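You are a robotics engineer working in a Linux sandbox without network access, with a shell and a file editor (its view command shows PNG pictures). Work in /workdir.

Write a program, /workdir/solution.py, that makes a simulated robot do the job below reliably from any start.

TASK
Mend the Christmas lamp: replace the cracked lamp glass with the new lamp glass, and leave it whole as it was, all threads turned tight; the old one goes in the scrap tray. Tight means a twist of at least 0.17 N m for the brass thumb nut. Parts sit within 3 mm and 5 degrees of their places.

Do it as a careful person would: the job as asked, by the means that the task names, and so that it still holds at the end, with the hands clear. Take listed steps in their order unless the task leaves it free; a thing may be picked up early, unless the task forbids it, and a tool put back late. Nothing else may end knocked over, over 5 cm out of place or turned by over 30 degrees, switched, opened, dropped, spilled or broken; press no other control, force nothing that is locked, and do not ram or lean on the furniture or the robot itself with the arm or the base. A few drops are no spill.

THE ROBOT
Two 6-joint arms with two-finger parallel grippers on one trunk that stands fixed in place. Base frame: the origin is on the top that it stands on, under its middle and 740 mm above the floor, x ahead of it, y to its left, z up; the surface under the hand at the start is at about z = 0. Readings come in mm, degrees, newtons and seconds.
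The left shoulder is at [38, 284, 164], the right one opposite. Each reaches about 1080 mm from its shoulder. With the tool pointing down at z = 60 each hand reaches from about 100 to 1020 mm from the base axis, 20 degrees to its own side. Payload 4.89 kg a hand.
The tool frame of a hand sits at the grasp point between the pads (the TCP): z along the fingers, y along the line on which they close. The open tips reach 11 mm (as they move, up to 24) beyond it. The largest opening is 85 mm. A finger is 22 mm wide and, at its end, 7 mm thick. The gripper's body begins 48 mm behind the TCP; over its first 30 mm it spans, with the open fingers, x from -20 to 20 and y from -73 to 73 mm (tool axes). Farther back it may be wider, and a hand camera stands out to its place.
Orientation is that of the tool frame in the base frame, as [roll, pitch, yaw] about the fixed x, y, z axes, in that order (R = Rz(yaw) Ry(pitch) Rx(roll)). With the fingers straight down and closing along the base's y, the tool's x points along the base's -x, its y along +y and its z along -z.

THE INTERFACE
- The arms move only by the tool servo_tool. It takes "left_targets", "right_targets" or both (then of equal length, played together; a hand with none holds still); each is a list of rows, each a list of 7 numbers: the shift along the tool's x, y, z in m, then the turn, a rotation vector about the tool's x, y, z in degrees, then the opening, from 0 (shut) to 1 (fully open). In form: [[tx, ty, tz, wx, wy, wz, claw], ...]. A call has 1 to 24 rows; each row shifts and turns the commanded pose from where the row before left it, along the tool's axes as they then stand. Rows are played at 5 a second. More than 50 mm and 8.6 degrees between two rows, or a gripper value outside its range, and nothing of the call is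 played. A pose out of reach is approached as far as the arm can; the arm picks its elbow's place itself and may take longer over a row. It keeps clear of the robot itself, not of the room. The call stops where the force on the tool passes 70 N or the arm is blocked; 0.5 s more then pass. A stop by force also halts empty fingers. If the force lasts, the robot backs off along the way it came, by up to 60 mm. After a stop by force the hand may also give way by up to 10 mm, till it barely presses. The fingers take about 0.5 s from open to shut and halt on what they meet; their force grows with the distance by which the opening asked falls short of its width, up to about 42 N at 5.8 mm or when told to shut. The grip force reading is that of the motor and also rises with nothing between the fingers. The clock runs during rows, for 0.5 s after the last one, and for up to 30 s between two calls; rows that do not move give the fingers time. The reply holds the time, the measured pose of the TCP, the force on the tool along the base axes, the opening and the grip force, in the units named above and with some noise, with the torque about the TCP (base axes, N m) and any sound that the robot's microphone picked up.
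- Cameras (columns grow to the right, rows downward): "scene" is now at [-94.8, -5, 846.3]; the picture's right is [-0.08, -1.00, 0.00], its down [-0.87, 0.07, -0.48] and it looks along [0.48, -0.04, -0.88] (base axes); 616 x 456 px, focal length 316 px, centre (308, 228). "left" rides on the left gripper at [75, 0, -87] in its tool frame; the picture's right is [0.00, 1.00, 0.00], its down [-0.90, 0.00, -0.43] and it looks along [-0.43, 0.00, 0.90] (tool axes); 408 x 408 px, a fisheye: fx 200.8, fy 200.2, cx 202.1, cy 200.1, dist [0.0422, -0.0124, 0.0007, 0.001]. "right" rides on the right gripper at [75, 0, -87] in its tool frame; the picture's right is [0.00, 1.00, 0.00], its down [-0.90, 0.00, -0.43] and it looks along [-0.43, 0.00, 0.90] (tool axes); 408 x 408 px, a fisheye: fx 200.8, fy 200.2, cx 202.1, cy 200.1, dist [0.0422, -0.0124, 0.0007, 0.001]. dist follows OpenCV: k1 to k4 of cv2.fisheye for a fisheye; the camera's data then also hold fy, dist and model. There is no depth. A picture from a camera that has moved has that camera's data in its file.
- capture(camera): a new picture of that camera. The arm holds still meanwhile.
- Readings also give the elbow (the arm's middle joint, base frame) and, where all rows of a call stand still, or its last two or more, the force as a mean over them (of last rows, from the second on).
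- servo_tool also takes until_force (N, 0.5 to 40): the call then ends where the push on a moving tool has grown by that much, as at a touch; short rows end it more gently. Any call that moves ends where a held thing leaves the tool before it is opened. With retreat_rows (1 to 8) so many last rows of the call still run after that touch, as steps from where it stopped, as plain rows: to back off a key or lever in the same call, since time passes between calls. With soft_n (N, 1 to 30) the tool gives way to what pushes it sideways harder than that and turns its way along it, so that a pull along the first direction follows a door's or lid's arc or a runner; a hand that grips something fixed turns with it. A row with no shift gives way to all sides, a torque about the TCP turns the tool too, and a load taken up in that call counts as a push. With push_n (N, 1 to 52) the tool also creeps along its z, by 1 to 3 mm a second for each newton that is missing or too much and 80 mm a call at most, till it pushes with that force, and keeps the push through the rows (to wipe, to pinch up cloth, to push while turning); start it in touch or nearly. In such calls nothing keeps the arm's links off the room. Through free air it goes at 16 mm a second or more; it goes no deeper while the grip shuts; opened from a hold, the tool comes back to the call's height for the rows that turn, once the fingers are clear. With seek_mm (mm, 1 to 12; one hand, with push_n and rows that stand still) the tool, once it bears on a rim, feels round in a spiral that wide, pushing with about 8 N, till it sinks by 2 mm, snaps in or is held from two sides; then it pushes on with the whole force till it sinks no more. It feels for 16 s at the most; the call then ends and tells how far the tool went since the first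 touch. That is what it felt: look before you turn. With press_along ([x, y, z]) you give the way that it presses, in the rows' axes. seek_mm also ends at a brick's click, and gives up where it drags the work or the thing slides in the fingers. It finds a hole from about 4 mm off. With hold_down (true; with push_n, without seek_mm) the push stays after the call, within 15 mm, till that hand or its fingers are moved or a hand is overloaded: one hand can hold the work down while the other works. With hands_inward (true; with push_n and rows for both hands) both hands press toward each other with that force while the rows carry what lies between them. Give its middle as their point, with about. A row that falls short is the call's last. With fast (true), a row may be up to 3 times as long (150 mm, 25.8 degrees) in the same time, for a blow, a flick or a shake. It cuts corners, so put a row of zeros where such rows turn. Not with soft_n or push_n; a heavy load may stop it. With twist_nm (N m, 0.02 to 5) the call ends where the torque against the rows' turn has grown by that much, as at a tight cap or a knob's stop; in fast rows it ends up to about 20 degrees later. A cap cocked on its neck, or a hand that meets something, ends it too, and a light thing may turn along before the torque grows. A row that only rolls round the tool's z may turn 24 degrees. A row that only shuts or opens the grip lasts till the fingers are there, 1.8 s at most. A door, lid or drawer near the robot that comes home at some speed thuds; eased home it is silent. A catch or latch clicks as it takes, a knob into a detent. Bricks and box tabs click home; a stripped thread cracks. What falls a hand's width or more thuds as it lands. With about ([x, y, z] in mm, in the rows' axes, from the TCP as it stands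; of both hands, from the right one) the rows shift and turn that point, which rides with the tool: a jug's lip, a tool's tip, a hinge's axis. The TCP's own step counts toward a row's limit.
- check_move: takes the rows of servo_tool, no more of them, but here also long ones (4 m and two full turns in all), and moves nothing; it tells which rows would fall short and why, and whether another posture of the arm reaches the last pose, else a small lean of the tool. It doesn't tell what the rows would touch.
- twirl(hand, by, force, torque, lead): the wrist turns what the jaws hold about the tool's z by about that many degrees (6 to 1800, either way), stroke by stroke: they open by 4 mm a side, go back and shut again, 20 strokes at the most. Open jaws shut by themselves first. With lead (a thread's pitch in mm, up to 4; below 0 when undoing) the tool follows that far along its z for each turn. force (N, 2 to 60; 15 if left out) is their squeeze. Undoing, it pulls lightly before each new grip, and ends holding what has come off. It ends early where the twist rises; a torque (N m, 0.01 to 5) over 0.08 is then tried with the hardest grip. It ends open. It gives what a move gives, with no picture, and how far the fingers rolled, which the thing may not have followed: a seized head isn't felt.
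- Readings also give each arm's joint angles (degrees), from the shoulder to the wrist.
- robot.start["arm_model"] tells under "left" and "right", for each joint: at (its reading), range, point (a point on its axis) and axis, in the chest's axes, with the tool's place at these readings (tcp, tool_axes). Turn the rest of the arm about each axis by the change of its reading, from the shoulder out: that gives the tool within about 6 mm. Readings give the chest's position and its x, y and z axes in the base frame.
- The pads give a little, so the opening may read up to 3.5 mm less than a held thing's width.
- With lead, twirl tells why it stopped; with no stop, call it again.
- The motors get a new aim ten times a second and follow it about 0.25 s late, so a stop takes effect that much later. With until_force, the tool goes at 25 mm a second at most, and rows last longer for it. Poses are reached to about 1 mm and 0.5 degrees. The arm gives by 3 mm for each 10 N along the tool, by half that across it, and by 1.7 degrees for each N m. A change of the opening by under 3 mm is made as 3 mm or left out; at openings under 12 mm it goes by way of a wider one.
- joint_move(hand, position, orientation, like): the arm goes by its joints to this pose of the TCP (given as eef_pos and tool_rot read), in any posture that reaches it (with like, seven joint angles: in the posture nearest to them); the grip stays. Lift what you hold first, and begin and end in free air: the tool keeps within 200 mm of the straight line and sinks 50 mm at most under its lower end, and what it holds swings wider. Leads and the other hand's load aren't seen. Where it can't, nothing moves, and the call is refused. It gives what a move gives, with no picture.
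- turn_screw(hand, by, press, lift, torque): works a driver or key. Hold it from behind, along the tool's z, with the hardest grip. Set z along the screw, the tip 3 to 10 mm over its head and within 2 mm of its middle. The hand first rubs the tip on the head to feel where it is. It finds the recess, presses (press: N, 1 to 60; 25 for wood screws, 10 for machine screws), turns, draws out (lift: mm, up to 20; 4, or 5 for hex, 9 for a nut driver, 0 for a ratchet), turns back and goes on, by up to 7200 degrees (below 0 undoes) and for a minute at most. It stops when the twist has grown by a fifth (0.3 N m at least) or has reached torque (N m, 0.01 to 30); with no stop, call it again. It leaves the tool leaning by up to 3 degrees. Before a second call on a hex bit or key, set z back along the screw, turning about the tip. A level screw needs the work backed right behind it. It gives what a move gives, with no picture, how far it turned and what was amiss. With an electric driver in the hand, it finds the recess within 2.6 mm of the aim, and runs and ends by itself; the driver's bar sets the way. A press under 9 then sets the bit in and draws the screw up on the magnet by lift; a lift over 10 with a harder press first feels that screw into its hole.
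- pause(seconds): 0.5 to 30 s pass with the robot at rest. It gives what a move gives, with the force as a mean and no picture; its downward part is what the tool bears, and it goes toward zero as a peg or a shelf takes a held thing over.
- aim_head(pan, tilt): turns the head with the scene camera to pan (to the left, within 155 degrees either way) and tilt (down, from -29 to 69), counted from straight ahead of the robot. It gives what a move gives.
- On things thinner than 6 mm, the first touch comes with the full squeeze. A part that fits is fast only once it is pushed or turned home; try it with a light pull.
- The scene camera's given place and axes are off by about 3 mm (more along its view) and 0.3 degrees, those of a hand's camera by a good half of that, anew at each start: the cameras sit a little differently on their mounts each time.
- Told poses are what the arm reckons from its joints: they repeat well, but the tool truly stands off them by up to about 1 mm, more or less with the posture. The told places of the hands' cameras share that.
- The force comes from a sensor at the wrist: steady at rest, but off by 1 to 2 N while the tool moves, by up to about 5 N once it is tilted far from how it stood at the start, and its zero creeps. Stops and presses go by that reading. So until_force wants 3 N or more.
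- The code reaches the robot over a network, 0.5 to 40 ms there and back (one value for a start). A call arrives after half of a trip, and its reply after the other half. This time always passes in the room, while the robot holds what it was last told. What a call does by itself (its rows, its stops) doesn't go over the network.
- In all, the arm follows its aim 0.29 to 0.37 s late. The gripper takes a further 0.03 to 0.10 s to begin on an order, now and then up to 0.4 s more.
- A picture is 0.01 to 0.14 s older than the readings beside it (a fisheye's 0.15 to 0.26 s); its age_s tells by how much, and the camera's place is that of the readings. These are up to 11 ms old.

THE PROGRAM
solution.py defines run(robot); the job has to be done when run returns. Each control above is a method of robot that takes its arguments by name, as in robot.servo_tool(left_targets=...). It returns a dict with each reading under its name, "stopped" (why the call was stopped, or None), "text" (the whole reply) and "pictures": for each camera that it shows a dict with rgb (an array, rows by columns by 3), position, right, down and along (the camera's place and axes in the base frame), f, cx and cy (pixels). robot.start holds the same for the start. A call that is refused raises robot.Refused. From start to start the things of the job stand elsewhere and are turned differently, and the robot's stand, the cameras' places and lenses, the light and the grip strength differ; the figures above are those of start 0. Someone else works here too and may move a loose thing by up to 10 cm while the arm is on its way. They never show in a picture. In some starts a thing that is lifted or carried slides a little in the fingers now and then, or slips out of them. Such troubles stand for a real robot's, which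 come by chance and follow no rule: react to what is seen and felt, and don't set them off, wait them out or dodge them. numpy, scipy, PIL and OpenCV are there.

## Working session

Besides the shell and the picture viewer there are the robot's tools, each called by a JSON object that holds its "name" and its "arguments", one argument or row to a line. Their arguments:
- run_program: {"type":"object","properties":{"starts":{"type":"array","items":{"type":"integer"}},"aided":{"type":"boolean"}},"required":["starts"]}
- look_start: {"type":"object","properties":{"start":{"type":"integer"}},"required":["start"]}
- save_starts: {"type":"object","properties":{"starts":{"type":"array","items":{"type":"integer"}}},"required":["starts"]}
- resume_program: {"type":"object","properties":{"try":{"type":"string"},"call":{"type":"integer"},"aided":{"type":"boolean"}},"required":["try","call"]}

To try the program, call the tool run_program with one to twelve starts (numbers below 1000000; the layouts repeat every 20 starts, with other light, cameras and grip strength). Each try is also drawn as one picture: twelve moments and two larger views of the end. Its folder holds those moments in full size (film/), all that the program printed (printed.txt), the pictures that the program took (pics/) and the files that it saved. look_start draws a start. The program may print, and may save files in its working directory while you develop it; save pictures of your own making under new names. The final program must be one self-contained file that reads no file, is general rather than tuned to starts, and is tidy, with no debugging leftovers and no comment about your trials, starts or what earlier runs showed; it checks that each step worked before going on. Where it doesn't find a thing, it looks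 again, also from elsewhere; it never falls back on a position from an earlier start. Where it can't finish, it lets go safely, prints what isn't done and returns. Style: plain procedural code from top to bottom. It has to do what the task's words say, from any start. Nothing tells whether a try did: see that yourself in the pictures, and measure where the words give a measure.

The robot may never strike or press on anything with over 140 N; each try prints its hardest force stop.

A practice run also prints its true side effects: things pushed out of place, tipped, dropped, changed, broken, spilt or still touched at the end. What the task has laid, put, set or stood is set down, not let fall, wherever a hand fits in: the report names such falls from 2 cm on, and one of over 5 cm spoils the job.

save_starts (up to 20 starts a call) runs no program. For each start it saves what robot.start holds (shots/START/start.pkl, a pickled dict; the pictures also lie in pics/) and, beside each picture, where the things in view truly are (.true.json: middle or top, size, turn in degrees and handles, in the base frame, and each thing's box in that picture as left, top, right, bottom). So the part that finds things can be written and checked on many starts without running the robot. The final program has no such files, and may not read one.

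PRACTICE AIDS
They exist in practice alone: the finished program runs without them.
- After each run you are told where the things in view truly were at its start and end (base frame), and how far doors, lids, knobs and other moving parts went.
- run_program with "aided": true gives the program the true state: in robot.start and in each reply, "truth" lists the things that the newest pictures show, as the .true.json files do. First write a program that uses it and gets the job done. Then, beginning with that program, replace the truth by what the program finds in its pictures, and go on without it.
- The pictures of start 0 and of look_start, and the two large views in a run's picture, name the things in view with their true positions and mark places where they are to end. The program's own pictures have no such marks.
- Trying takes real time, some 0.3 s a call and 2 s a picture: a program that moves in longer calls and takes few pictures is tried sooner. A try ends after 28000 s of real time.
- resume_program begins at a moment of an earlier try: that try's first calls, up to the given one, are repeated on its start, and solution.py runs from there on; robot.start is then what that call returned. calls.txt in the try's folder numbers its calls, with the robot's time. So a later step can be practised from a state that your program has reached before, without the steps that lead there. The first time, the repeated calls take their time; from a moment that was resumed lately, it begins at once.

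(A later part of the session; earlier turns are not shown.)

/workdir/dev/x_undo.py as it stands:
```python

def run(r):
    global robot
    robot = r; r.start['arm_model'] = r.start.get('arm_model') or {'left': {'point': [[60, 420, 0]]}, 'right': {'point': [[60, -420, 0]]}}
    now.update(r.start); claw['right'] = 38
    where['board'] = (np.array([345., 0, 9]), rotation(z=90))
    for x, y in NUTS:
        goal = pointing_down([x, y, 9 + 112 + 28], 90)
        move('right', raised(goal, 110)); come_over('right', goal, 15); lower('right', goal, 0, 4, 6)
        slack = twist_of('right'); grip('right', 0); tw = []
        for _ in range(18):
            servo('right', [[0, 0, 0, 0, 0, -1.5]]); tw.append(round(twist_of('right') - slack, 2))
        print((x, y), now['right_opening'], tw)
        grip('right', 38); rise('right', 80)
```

{"name": "run_program", "arguments": {
  "starts": [2030,2031,2032,2033,2034,2035,2036,2037,2038,2039]
}}

```text
start 2030: the program ran to its end; ended at 720 s after 436 calls; force stops 0; side effects: none; picture: runs/037_start2030/film.png
truly, at the start (base frame, mm): new lamp glass middle [474.0, 215.0, 52.0], turned 125.0 degrees; lamp roof middle [315.0, -70.0, 135.0], turned -90.0 degrees; brass thumb nut middle [315.0, -20.0, 128.0], turned -90.0 degrees; brass thumb nut middle [315.0, -120.0, 128.0], turned -90.0 degrees; cracked lamp glass middle [315.0, -70.0, 74.0], turned -90.0 degrees; scrap tray top [375.0, -290.0, 13.0], turned -90.0 degrees; lamp leaflet middle [613.0, -61.0, 133.0], turned -91.0 degrees; scrap tray middle [375.0, -290.0, 19.0], turned -90.0 degrees
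truly, at the end (base frame, mm): new lamp glass middle [316.0, -70.0, 74.0], turned 88.0 degrees; lamp roof middle [316.0, -69.0, 135.0], turned -91.0 degrees; brass thumb nut middle [317.0, -20.0, 128.0], turned -57.0 degrees; brass thumb nut middle [315.0, -120.0, 128.0], turned -47.0 degrees; cracked lamp glass middle [372.0, -291.0, 56.0], turned -91.0 degrees; scrap tray top [375.0, -290.0, 13.0], turned -90.0 degrees; scrap tray middle [375.0, -290.0, 19.0], turned -90.0 degrees
The lamp is mended.

start 2031: the program ran to its end; ended at 704 s after 418 calls; force stops 0; side effects: none; picture: runs/037_start2031/film.png
truly, at the start (base frame, mm): new lamp glass middle [273.0, 200.0, 52.0], turned 81.0 degrees; lamp roof middle [265.0, -20.0, 135.0], turned -90.0 degrees; brass thumb nut middle [265.0, 30.0, 128.0], turned -90.0 degrees; brass thumb nut middle [265.0, -70.0, 128.0], turned -90.0 degrees; cracked lamp glass middle [265.0, -20.0, 74.0], turned -90.0 degrees; scrap tray top [325.0, -240.0, 13.0], turned -90.0 degrees; lamp leaflet middle [560.0, -20.0, 133.0], turned -90.0 degrees; scrap tray middle [325.0, -240.0, 19.0], turned -90.0 degrees
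truly, at the end (base frame, mm): new lamp glass middle [265.0, -21.0, 74.0], turned 53.0 degrees; lamp roof middle [265.0, -21.0, 135.0], turned -90.0 degrees; brass thumb nut middle [265.0, 29.0, 128.0], turned -58.0 degrees; brass thumb nut middle [264.0, -71.0, 128.0], turned -84.0 degrees; cracked lamp glass middle [328.0, -240.0, 56.0], turned -90.0 degrees; scrap tray top [325.0, -240.0, 13.0], turned -90.0 degrees
The lamp is mended.

start 2032: the program ran to its end; ended at 656 s after 397 calls; force stops 0; side effects: none; picture: runs/037_start2032/film.png
truly, at the start (base frame, mm): new lamp glass middle [211.0, 154.0, 52.0], turned -119.0 degrees; lamp roof middle [265.0, -20.0, 135.0], turned -90.0 degrees; brass thumb nut middle [265.0, 30.0, 128.0], turned -90.0 degrees; brass thumb nut middle [265.0, -70.0, 128.0], turned -90.0 degrees; cracked lamp glass middle [265.0, -20.0, 74.0], turned -90.0 degrees; scrap tray top [325.0, -240.0, 13.0], turned -90.0 degrees; lamp leaflet middle [560.0, -20.0, 133.0], turned -90.0 degrees; grey project board middle [295.0, -20.0, 5.0], turned -90.0 degrees
truly, at the end (base frame, mm): new lamp glass middle [265.0, -20.0, 74.0], turned -132.0 degrees; lamp roof middle [265.0, -20.0, 135.0], turned -91.0 degrees; brass thumb nut middle [265.0, 30.0, 128.0], turned -73.0 degrees; brass thumb nut middle [265.0, -70.0, 128.0], turned -82.0 degrees; cracked lamp glass middle [322.0, -240.0, 56.0], turned -91.0 degrees; scrap tray top [325.0, -240.0, 13.0], turned -90.0 degrees
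The lamp is mended.

start 2033: the program ran to its end; ended at 666 s after 406 calls; force stops 0; side effects: none; picture: runs/037_start2033/film.png
truly, at the start (base frame, mm): new lamp glass middle [287.0, 197.0, 52.0], turned 56.0 degrees; lamp roof middle [315.0, -20.0, 135.0], turned -90.0 degrees; brass thumb nut middle [315.0, 30.0, 128.0], turned -90.0 degrees; brass thumb nut middle [315.0, -70.0, 128.0], turned -90.0 degrees; cracked lamp glass middle [315.0, -20.0, 74.0], turned -90.0 degrees; scrap tray top [375.0, -240.0, 13.0], turned -90.0 degrees; lamp leaflet middle [610.0, -20.0, 133.0], turned -90.0 degrees; scrap tray middle [375.0, -240.0, 19.0], turned -90.0 degrees; lamp foot middle [315.0, -20.0, 70.0], turned -90.0 degrees; grey project board middle [345.0, -20.0, 5.0], turned -90.0 degrees
truly, at the end (base frame, mm): new lamp glass middle [315.0, -21.0, 74.0], turned 33.0 degrees; lamp roof middle [315.0, -19.0, 135.0], turned -90.0 degrees; brass thumb nut middle [316.0, 30.0, 128.0], turned -73.0 degrees; brass thumb nut middle [315.0, -70.0, 128.0], turned -74.0 degrees; cracked lamp glass middle [373.0, -240.0, 56.0], turned -92.0 degrees; scrap tray top [375.0, -240.0, 13.0], turned -90.0 degrees
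The lamp is mended.

start 2034: the program ran to its end; ended at 674 s after 435 calls; force stops 0; side effects: none; picture: runs/037_start2034/film.png
truly, at the start (base frame, mm): new lamp glass middle [301.0, 196.0, 52.0], turned -11.0 degrees; lamp roof middle [265.0, 30.0, 135.0], turned -90.0 degrees; brass thumb nut middle [265.0, 80.0, 128.0], turned -90.0 degrees; brass thumb nut middle [265.0, -20.0, 128.0], turned -90.0 degrees; cracked lamp glass middle [265.0, 30.0, 74.0], turned -90.0 degrees; scrap tray top [325.0, -190.0, 13.0], turned -90.0 degrees; lamp leaflet middle [560.0, 30.0, 133.0], turned -90.0 degrees; scrap tray middle [325.0, -190.0, 19.0], turned -90.0 degrees
truly, at the end (base frame, mm): new lamp glass middle [266.0, 31.0, 74.0], turned -33.0 degrees; lamp roof middle [265.0, 31.0, 135.0], turned -90.0 degrees; brass thumb nut middle [265.0, 80.0, 128.0], turned -74.0 degrees; brass thumb nut middle [265.0, -20.0, 128.0], turned -57.0 degrees; cracked lamp glass middle [324.0, -189.0, 56.0], turned -107.0 degrees; scrap tray top [325.0, -190.0, 13.0], turned -90.0 degrees
The cracked glass slipped out of the fingers; taking it again.
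The lamp is mended.

start 2035: the program ran to its end; ended at 709 s after 437 calls; force stops 0; side effects: none; picture: runs/037_start2035/film.png
truly, at the start (base frame, mm): new lamp glass middle [360.0, 245.0, 52.0], turned 142.0 degrees; lamp roof middle [315.0, -20.0, 135.0], turned -90.0 degrees; brass thumb nut middle [315.0, 30.0, 128.0], turned -90.0 degrees; brass thumb nut middle [315.0, -70.0, 128.0], turned -90.0 degrees; cracked lamp glass middle [315.0, -20.0, 74.0], turned -90.0 degrees; scrap tray top [375.0, -240.0, 13.0], turned -90.0 degrees; lamp leaflet middle [613.0, -25.0, 133.0], turned -90.0 degrees; scrap tray middle [375.0, -240.0, 19.0], turned -90.0 degrees; lamp foot middle [315.0, -20.0, 70.0], turned -90.0 degrees; grey project board middle [345.0, -20.0, 5.0], turned -90.0 degrees
truly, at the end (base frame, mm): new lamp glass middle [314.0, -19.0, 74.0], turned 105.0 degrees; lamp roof middle [315.0, -18.0, 135.0], turned -90.0 degrees; brass thumb nut middle [314.0, 31.0, 128.0], turned -60.0 degrees; brass thumb nut middle [314.0, -69.0, 128.0], turned -74.0 degrees; cracked lamp glass middle [378.0, -240.0, 56.0], turned -90.0 degrees; scrap tray top [375.0, -240.0, 13.0], turned -90.0 degrees
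The lamp is mended.

start 2036: the program ran to its end; ended at 676 s after 405 calls; force stops 0; side effects: none; picture: runs/037_start2036/film.png
truly, at the start (base frame, mm): new lamp glass middle [444.0, 214.0, 52.0], turned -77.0 degrees; lamp roof middle [315.0, -20.0, 135.0], turned -90.0 degrees; brass thumb nut middle [315.0, 30.0, 128.0], turned -90.0 degrees; brass thumb nut middle [315.0, -70.0, 128.0], turned -90.0 degrees; cracked lamp glass middle [315.0, -20.0, 74.0], turned -90.0 degrees; scrap tray top [375.0, -240.0, 13.0], turned -90.0 degrees; lamp leaflet middle [610.0, -20.0, 133.0], turned -90.0 degrees; scrap tray middle [375.0, -240.0, 19.0], turned -90.0 degrees; grey project board middle [345.0, -20.0, 5.0], turned -90.0 degrees; lamp foot middle [315.0, -20.0, 70.0], turned -90.0 degrees
truly, at the end (base frame, mm): new lamp glass middle [315.0, -20.0, 74.0], turned -116.0 degrees; lamp roof middle [315.0, -19.0, 135.0], turned -90.0 degrees; brass thumb nut middle [315.0, 30.0, 128.0], turned -73.0 degrees; brass thumb nut middle [314.0, -70.0, 128.0], turned -46.0 degrees; cracked lamp glass middle [378.0, -240.0, 56.0], turned -91.0 degrees; scrap tray top [375.0, -240.0, 13.0], turned -90.0 degrees
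The lamp is mended.

start 2037: the program ran to its end; ended at 733 s after 421 calls; force stops 0; side effects: none; picture: runs/037_start2037/film.png
truly, at the start (base frame, mm): new lamp glass middle [231.0, 201.0, 52.0], turned 69.0 degrees; lamp roof middle [265.0, 30.0, 135.0], turned -90.0 degrees; brass thumb nut middle [265.0, 80.0, 128.0], turned -90.0 degrees; brass thumb nut middle [265.0, -20.0, 128.0], turned -90.0 degrees; cracked lamp glass middle [265.0, 30.0, 74.0], turned -90.0 degrees; scrap tray top [325.0, -190.0, 13.0], turned -90.0 degrees; lamp leaflet middle [560.0, 30.0, 133.0], turned -90.0 degrees; scrap tray middle [325.0, -190.0, 19.0], turned -90.0 degrees; grey project board middle [295.0, 30.0, 5.0], turned -90.0 degrees; lamp foot middle [265.0, 30.0, 70.0], turned -90.0 degrees
truly, at the end (base frame, mm): new lamp glass middle [265.0, 29.0, 74.0], turned 44.0 degrees; lamp roof middle [266.0, 30.0, 135.0], turned -90.0 degrees; brass thumb nut middle [266.0, 79.0, 128.0], turned -97.0 degrees; brass thumb nut middle [265.0, -21.0, 128.0], turned -103.0 degrees; cracked lamp glass middle [328.0, -190.0, 56.0], turned -91.0 degrees; scrap tray top [325.0, -190.0, 13.0], turned -90.0 degrees
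The second nut slipped out of the fingers; taking it again.
The lamp is mended.

start 2038: the program ran to its end; ended at 676 s after 401 calls; force stops 0; side effects: none; picture: runs/037_start2038/film.png
truly, at the start (base frame, mm): new lamp glass middle [314.0, 110.0, 52.0], turned -34.0 degrees; lamp roof middle [315.0, -70.0, 135.0], turned -90.0 degrees; brass thumb nut middle [315.0, -20.0, 128.0], turned -90.0 degrees; brass thumb nut middle [315.0, -120.0, 128.0], turned -90.0 degrees; cracked lamp glass middle [315.0, -70.0, 74.0], turned -90.0 degrees; scrap tray top [375.0, -290.0, 13.0], turned -90.0 degrees; lamp leaflet middle [610.0, -70.0, 133.0], turned -90.0 degrees; lamp foot middle [315.0, -70.0, 70.0], turned -90.0 degrees; grey project board middle [345.0, -70.0, 5.0], turned -90.0 degrees; scrap tray middle [375.0, -290.0, 19.0], turned -90.0 degrees
truly, at the end (base frame, mm): new lamp glass middle [316.0, -70.0, 74.0], turned -46.0 degrees; lamp roof middle [316.0, -69.0, 135.0], turned -91.0 degrees; brass thumb nut middle [315.0, -20.0, 128.0], turned -24.0 degrees; brass thumb nut middle [315.0, -120.0, 128.0], turned -16.0 degrees; cracked lamp glass middle [371.0, -291.0, 56.0], turned -90.0 degrees; scrap tray top [375.0, -290.0, 13.0], turned -90.0 degrees; scrap tray middle [375.0, -290.0, 19.0], turned -90.0 degrees
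The lamp is mended.

start 2039: the program ran to its end; ended at 660 s after 404 calls; force stops 0; side effects: none; picture: runs/037_start2039/film.png
truly, at the start (base frame, mm): new lamp glass middle [371.0, 259.0, 52.0], turned -109.0 degrees; lamp roof middle [315.0, 30.0, 135.0], turned -90.0 degrees; brass thumb nut middle [315.0, 80.0, 128.0], turned -90.0 degrees; brass thumb nut middle [315.0, -20.0, 128.0], turned -90.0 degrees; cracked lamp glass middle [315.0, 30.0, 74.0], turned -90.0 degrees; scrap tray top [375.0, -190.0, 13.0], turned -90.0 degrees; lamp leaflet middle [610.0, 30.0, 133.0], turned -90.0 degrees; scrap tray middle [375.0, -190.0, 19.0], turned -90.0 degrees; lamp foot middle [315.0, 30.0, 70.0], turned -90.0 degrees; grey project board middle [345.0, 30.0, 5.0], turned -90.0 degrees
truly, at the end (base frame, mm): new lamp glass middle [315.0, 31.0, 74.0], turned -147.0 degrees; lamp roof middle [316.0, 30.0, 135.0], turned -90.0 degrees; brass thumb nut middle [315.0, 80.0, 128.0], turned -63.0 degrees; brass thumb nut middle [315.0, -20.0, 128.0], turned -54.0 degrees; cracked lamp glass middle [380.0, -190.0, 56.0], turned -90.0 degrees; scrap tray top [375.0, -190.0, 13.0], turned -90.0 degrees
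The lamp is mended.
```

```bash
cd /workdir && python - <<'E'
import cv2,numpy as np,glob
ims=[]
for s in range(2030,2040):
    im=cv2.imread(sorted(glob.glob('runs/037_start%d/film/*.png'%s))[-1]); h,w=im.shape[:2]
    im=im[int(h*.3):int(h*.72),int(w*.33):int(w*.78)]; im=cv2.resize(im,(390,270),interpolation=cv2.INTER_CUBIC)
    cv2.putText(im,str(s),(3,16),0,.6,(255,0,255),2); ims.append(im)
ims+=[ims[0]*0]*2
cv2.imwrite('/tmp/m6.png',np.vstack([np.hstack(ims[k:k+4]) for k in (0,4,8)]))
E
(cat dev/core.py; echo "NUTS=[(316,-20),(315,-120)]"; cat dev/x_undo.py) > solution.py
```

```text
(no output)
```

View /tmp/m6.png

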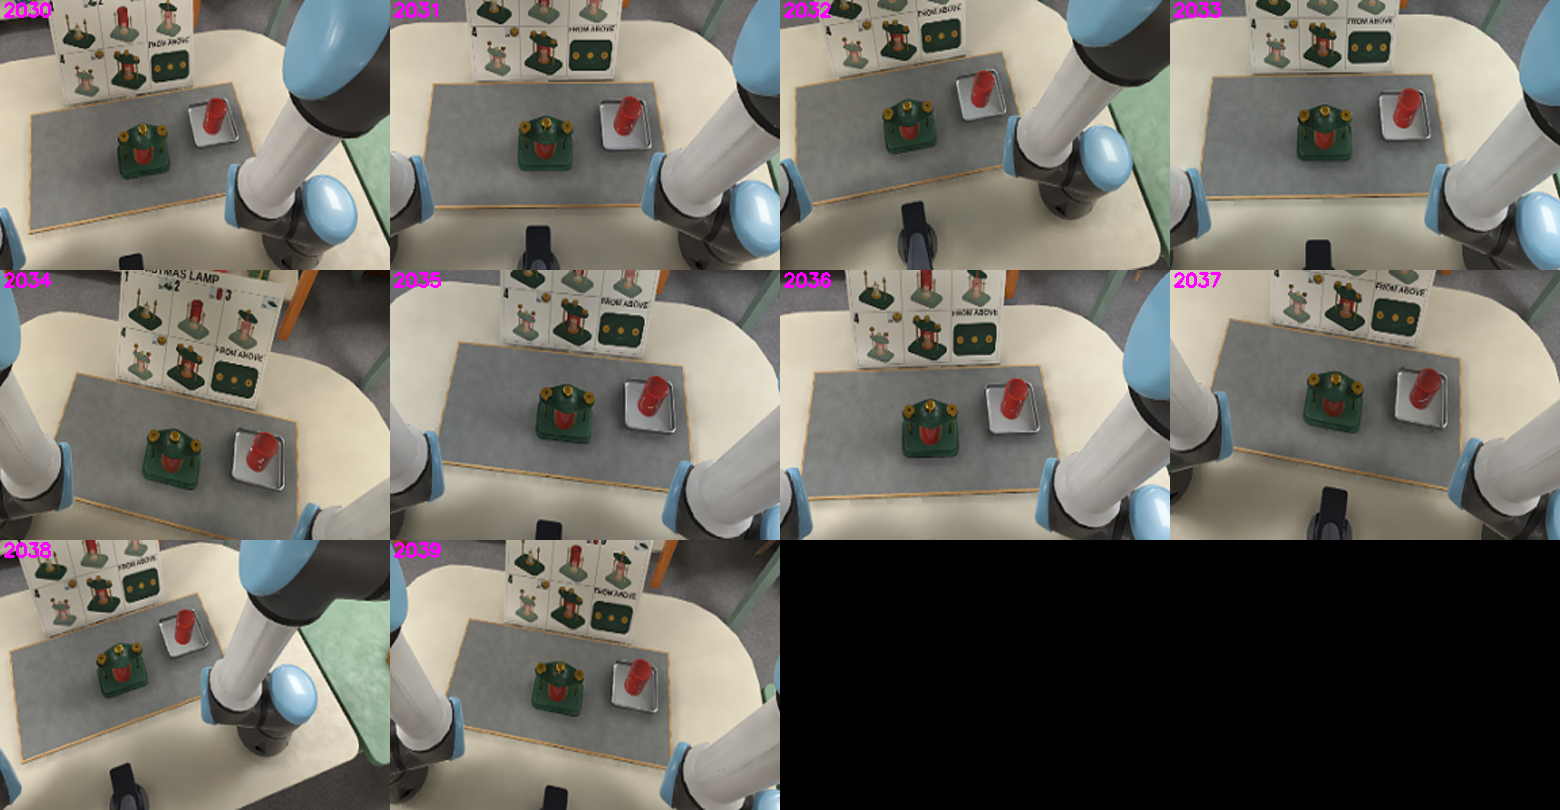

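{"name": "resume_program", "arguments": {
  "try": "036_start2028",
  "call": 380
}}

```text
start 2028: the program ran to its end; ended at 745 s after 60 calls; force stops 0; side effects: none; picture: runs/038_start2028/film.png
truly, at the start (base frame, mm): new lamp glass middle [335.0, 146.0, 52.0], turned -125.0 degrees; lamp roof middle [315.0, -70.0, 135.0], turned -90.0 degrees; brass thumb nut middle [315.0, -20.0, 128.0], turned -90.0 degrees; brass thumb nut middle [315.0, -120.0, 128.0], turned -90.0 degrees; cracked lamp glass middle [315.0, -70.0, 74.0], turned -90.0 degrees; scrap tray top [375.0, -290.0, 13.0], turned -90.0 degrees; lamp leaflet middle [610.0, -70.0, 133.0], turned -90.0 degrees; grey project board middle [345.0, -70.0, 5.0], turned -90.0 degrees; lamp foot middle [315.0, -70.0, 70.0], turned -90.0 degrees; scrap tray middle [375.0, -290.0, 19.0], turned -90.0 degrees
truly, at the end (base frame, mm): new lamp glass middle [315.0, -70.0, 74.0], turned -150.0 degrees; lamp roof middle [316.0, -70.0, 136.0], turned -91.0 degrees; brass thumb nut middle [316.0, -20.0, 129.0], turned -27.0 degrees; brass thumb nut middle [315.0, -120.0, 129.0], turned 41.0 degrees; cracked lamp glass middle [372.0, -291.0, 56.0], turned -90.0 degrees; scrap tray top [375.0, -290.0, 13.0], turned -90.0 degrees; lamp foot middle [315.0, -70.0, 70.0], turned -90.0 degrees; grey project board middle [345.0, -70.0, 5.0], turned -90.0 degrees; scrap tray middle [375.0, -290.0, 19.0], turned -90.0 degrees; lamp leaflet middle [610.0, -70.0, 133.0], turned -90.0 degrees
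(316, -20) 24.9 [-0.22, -0.22, -0.14, -0.17, -0.15, -0.14, -0.13, -0.12, -0.11, -0.08, -0.07, -0.07, -0.05, -0.04, -0.04, -0.02, -0.03, -0.02]
(315, -120) 23.9 [-0.26, -0.23, -0.2, -0.16, -0.16, -0.14, -0.06, -0.12, -0.11, -0.04, -0.04, -0.05, 0.0, -0.04, -0.04, -0.02, -0.03, -0.02]
```

```bash
cd /workdir && cp dev/core_v10.py solution.py && cmp solution.py runs/037_start2039/solution.py && cmp solution.py runs/036_start2020/solution.py && echo "final = tested version" && grep -nE "open\(|pickle|truth|imread|imwrite" solution.py; grep -n "^import\|^from" solution.py
```

```text
final = tested version
6:import cv2
7:import numpy as np
8:from scipy.ndimage import map_coordinates
9:from scipy.spatial.transform import Rotation
```

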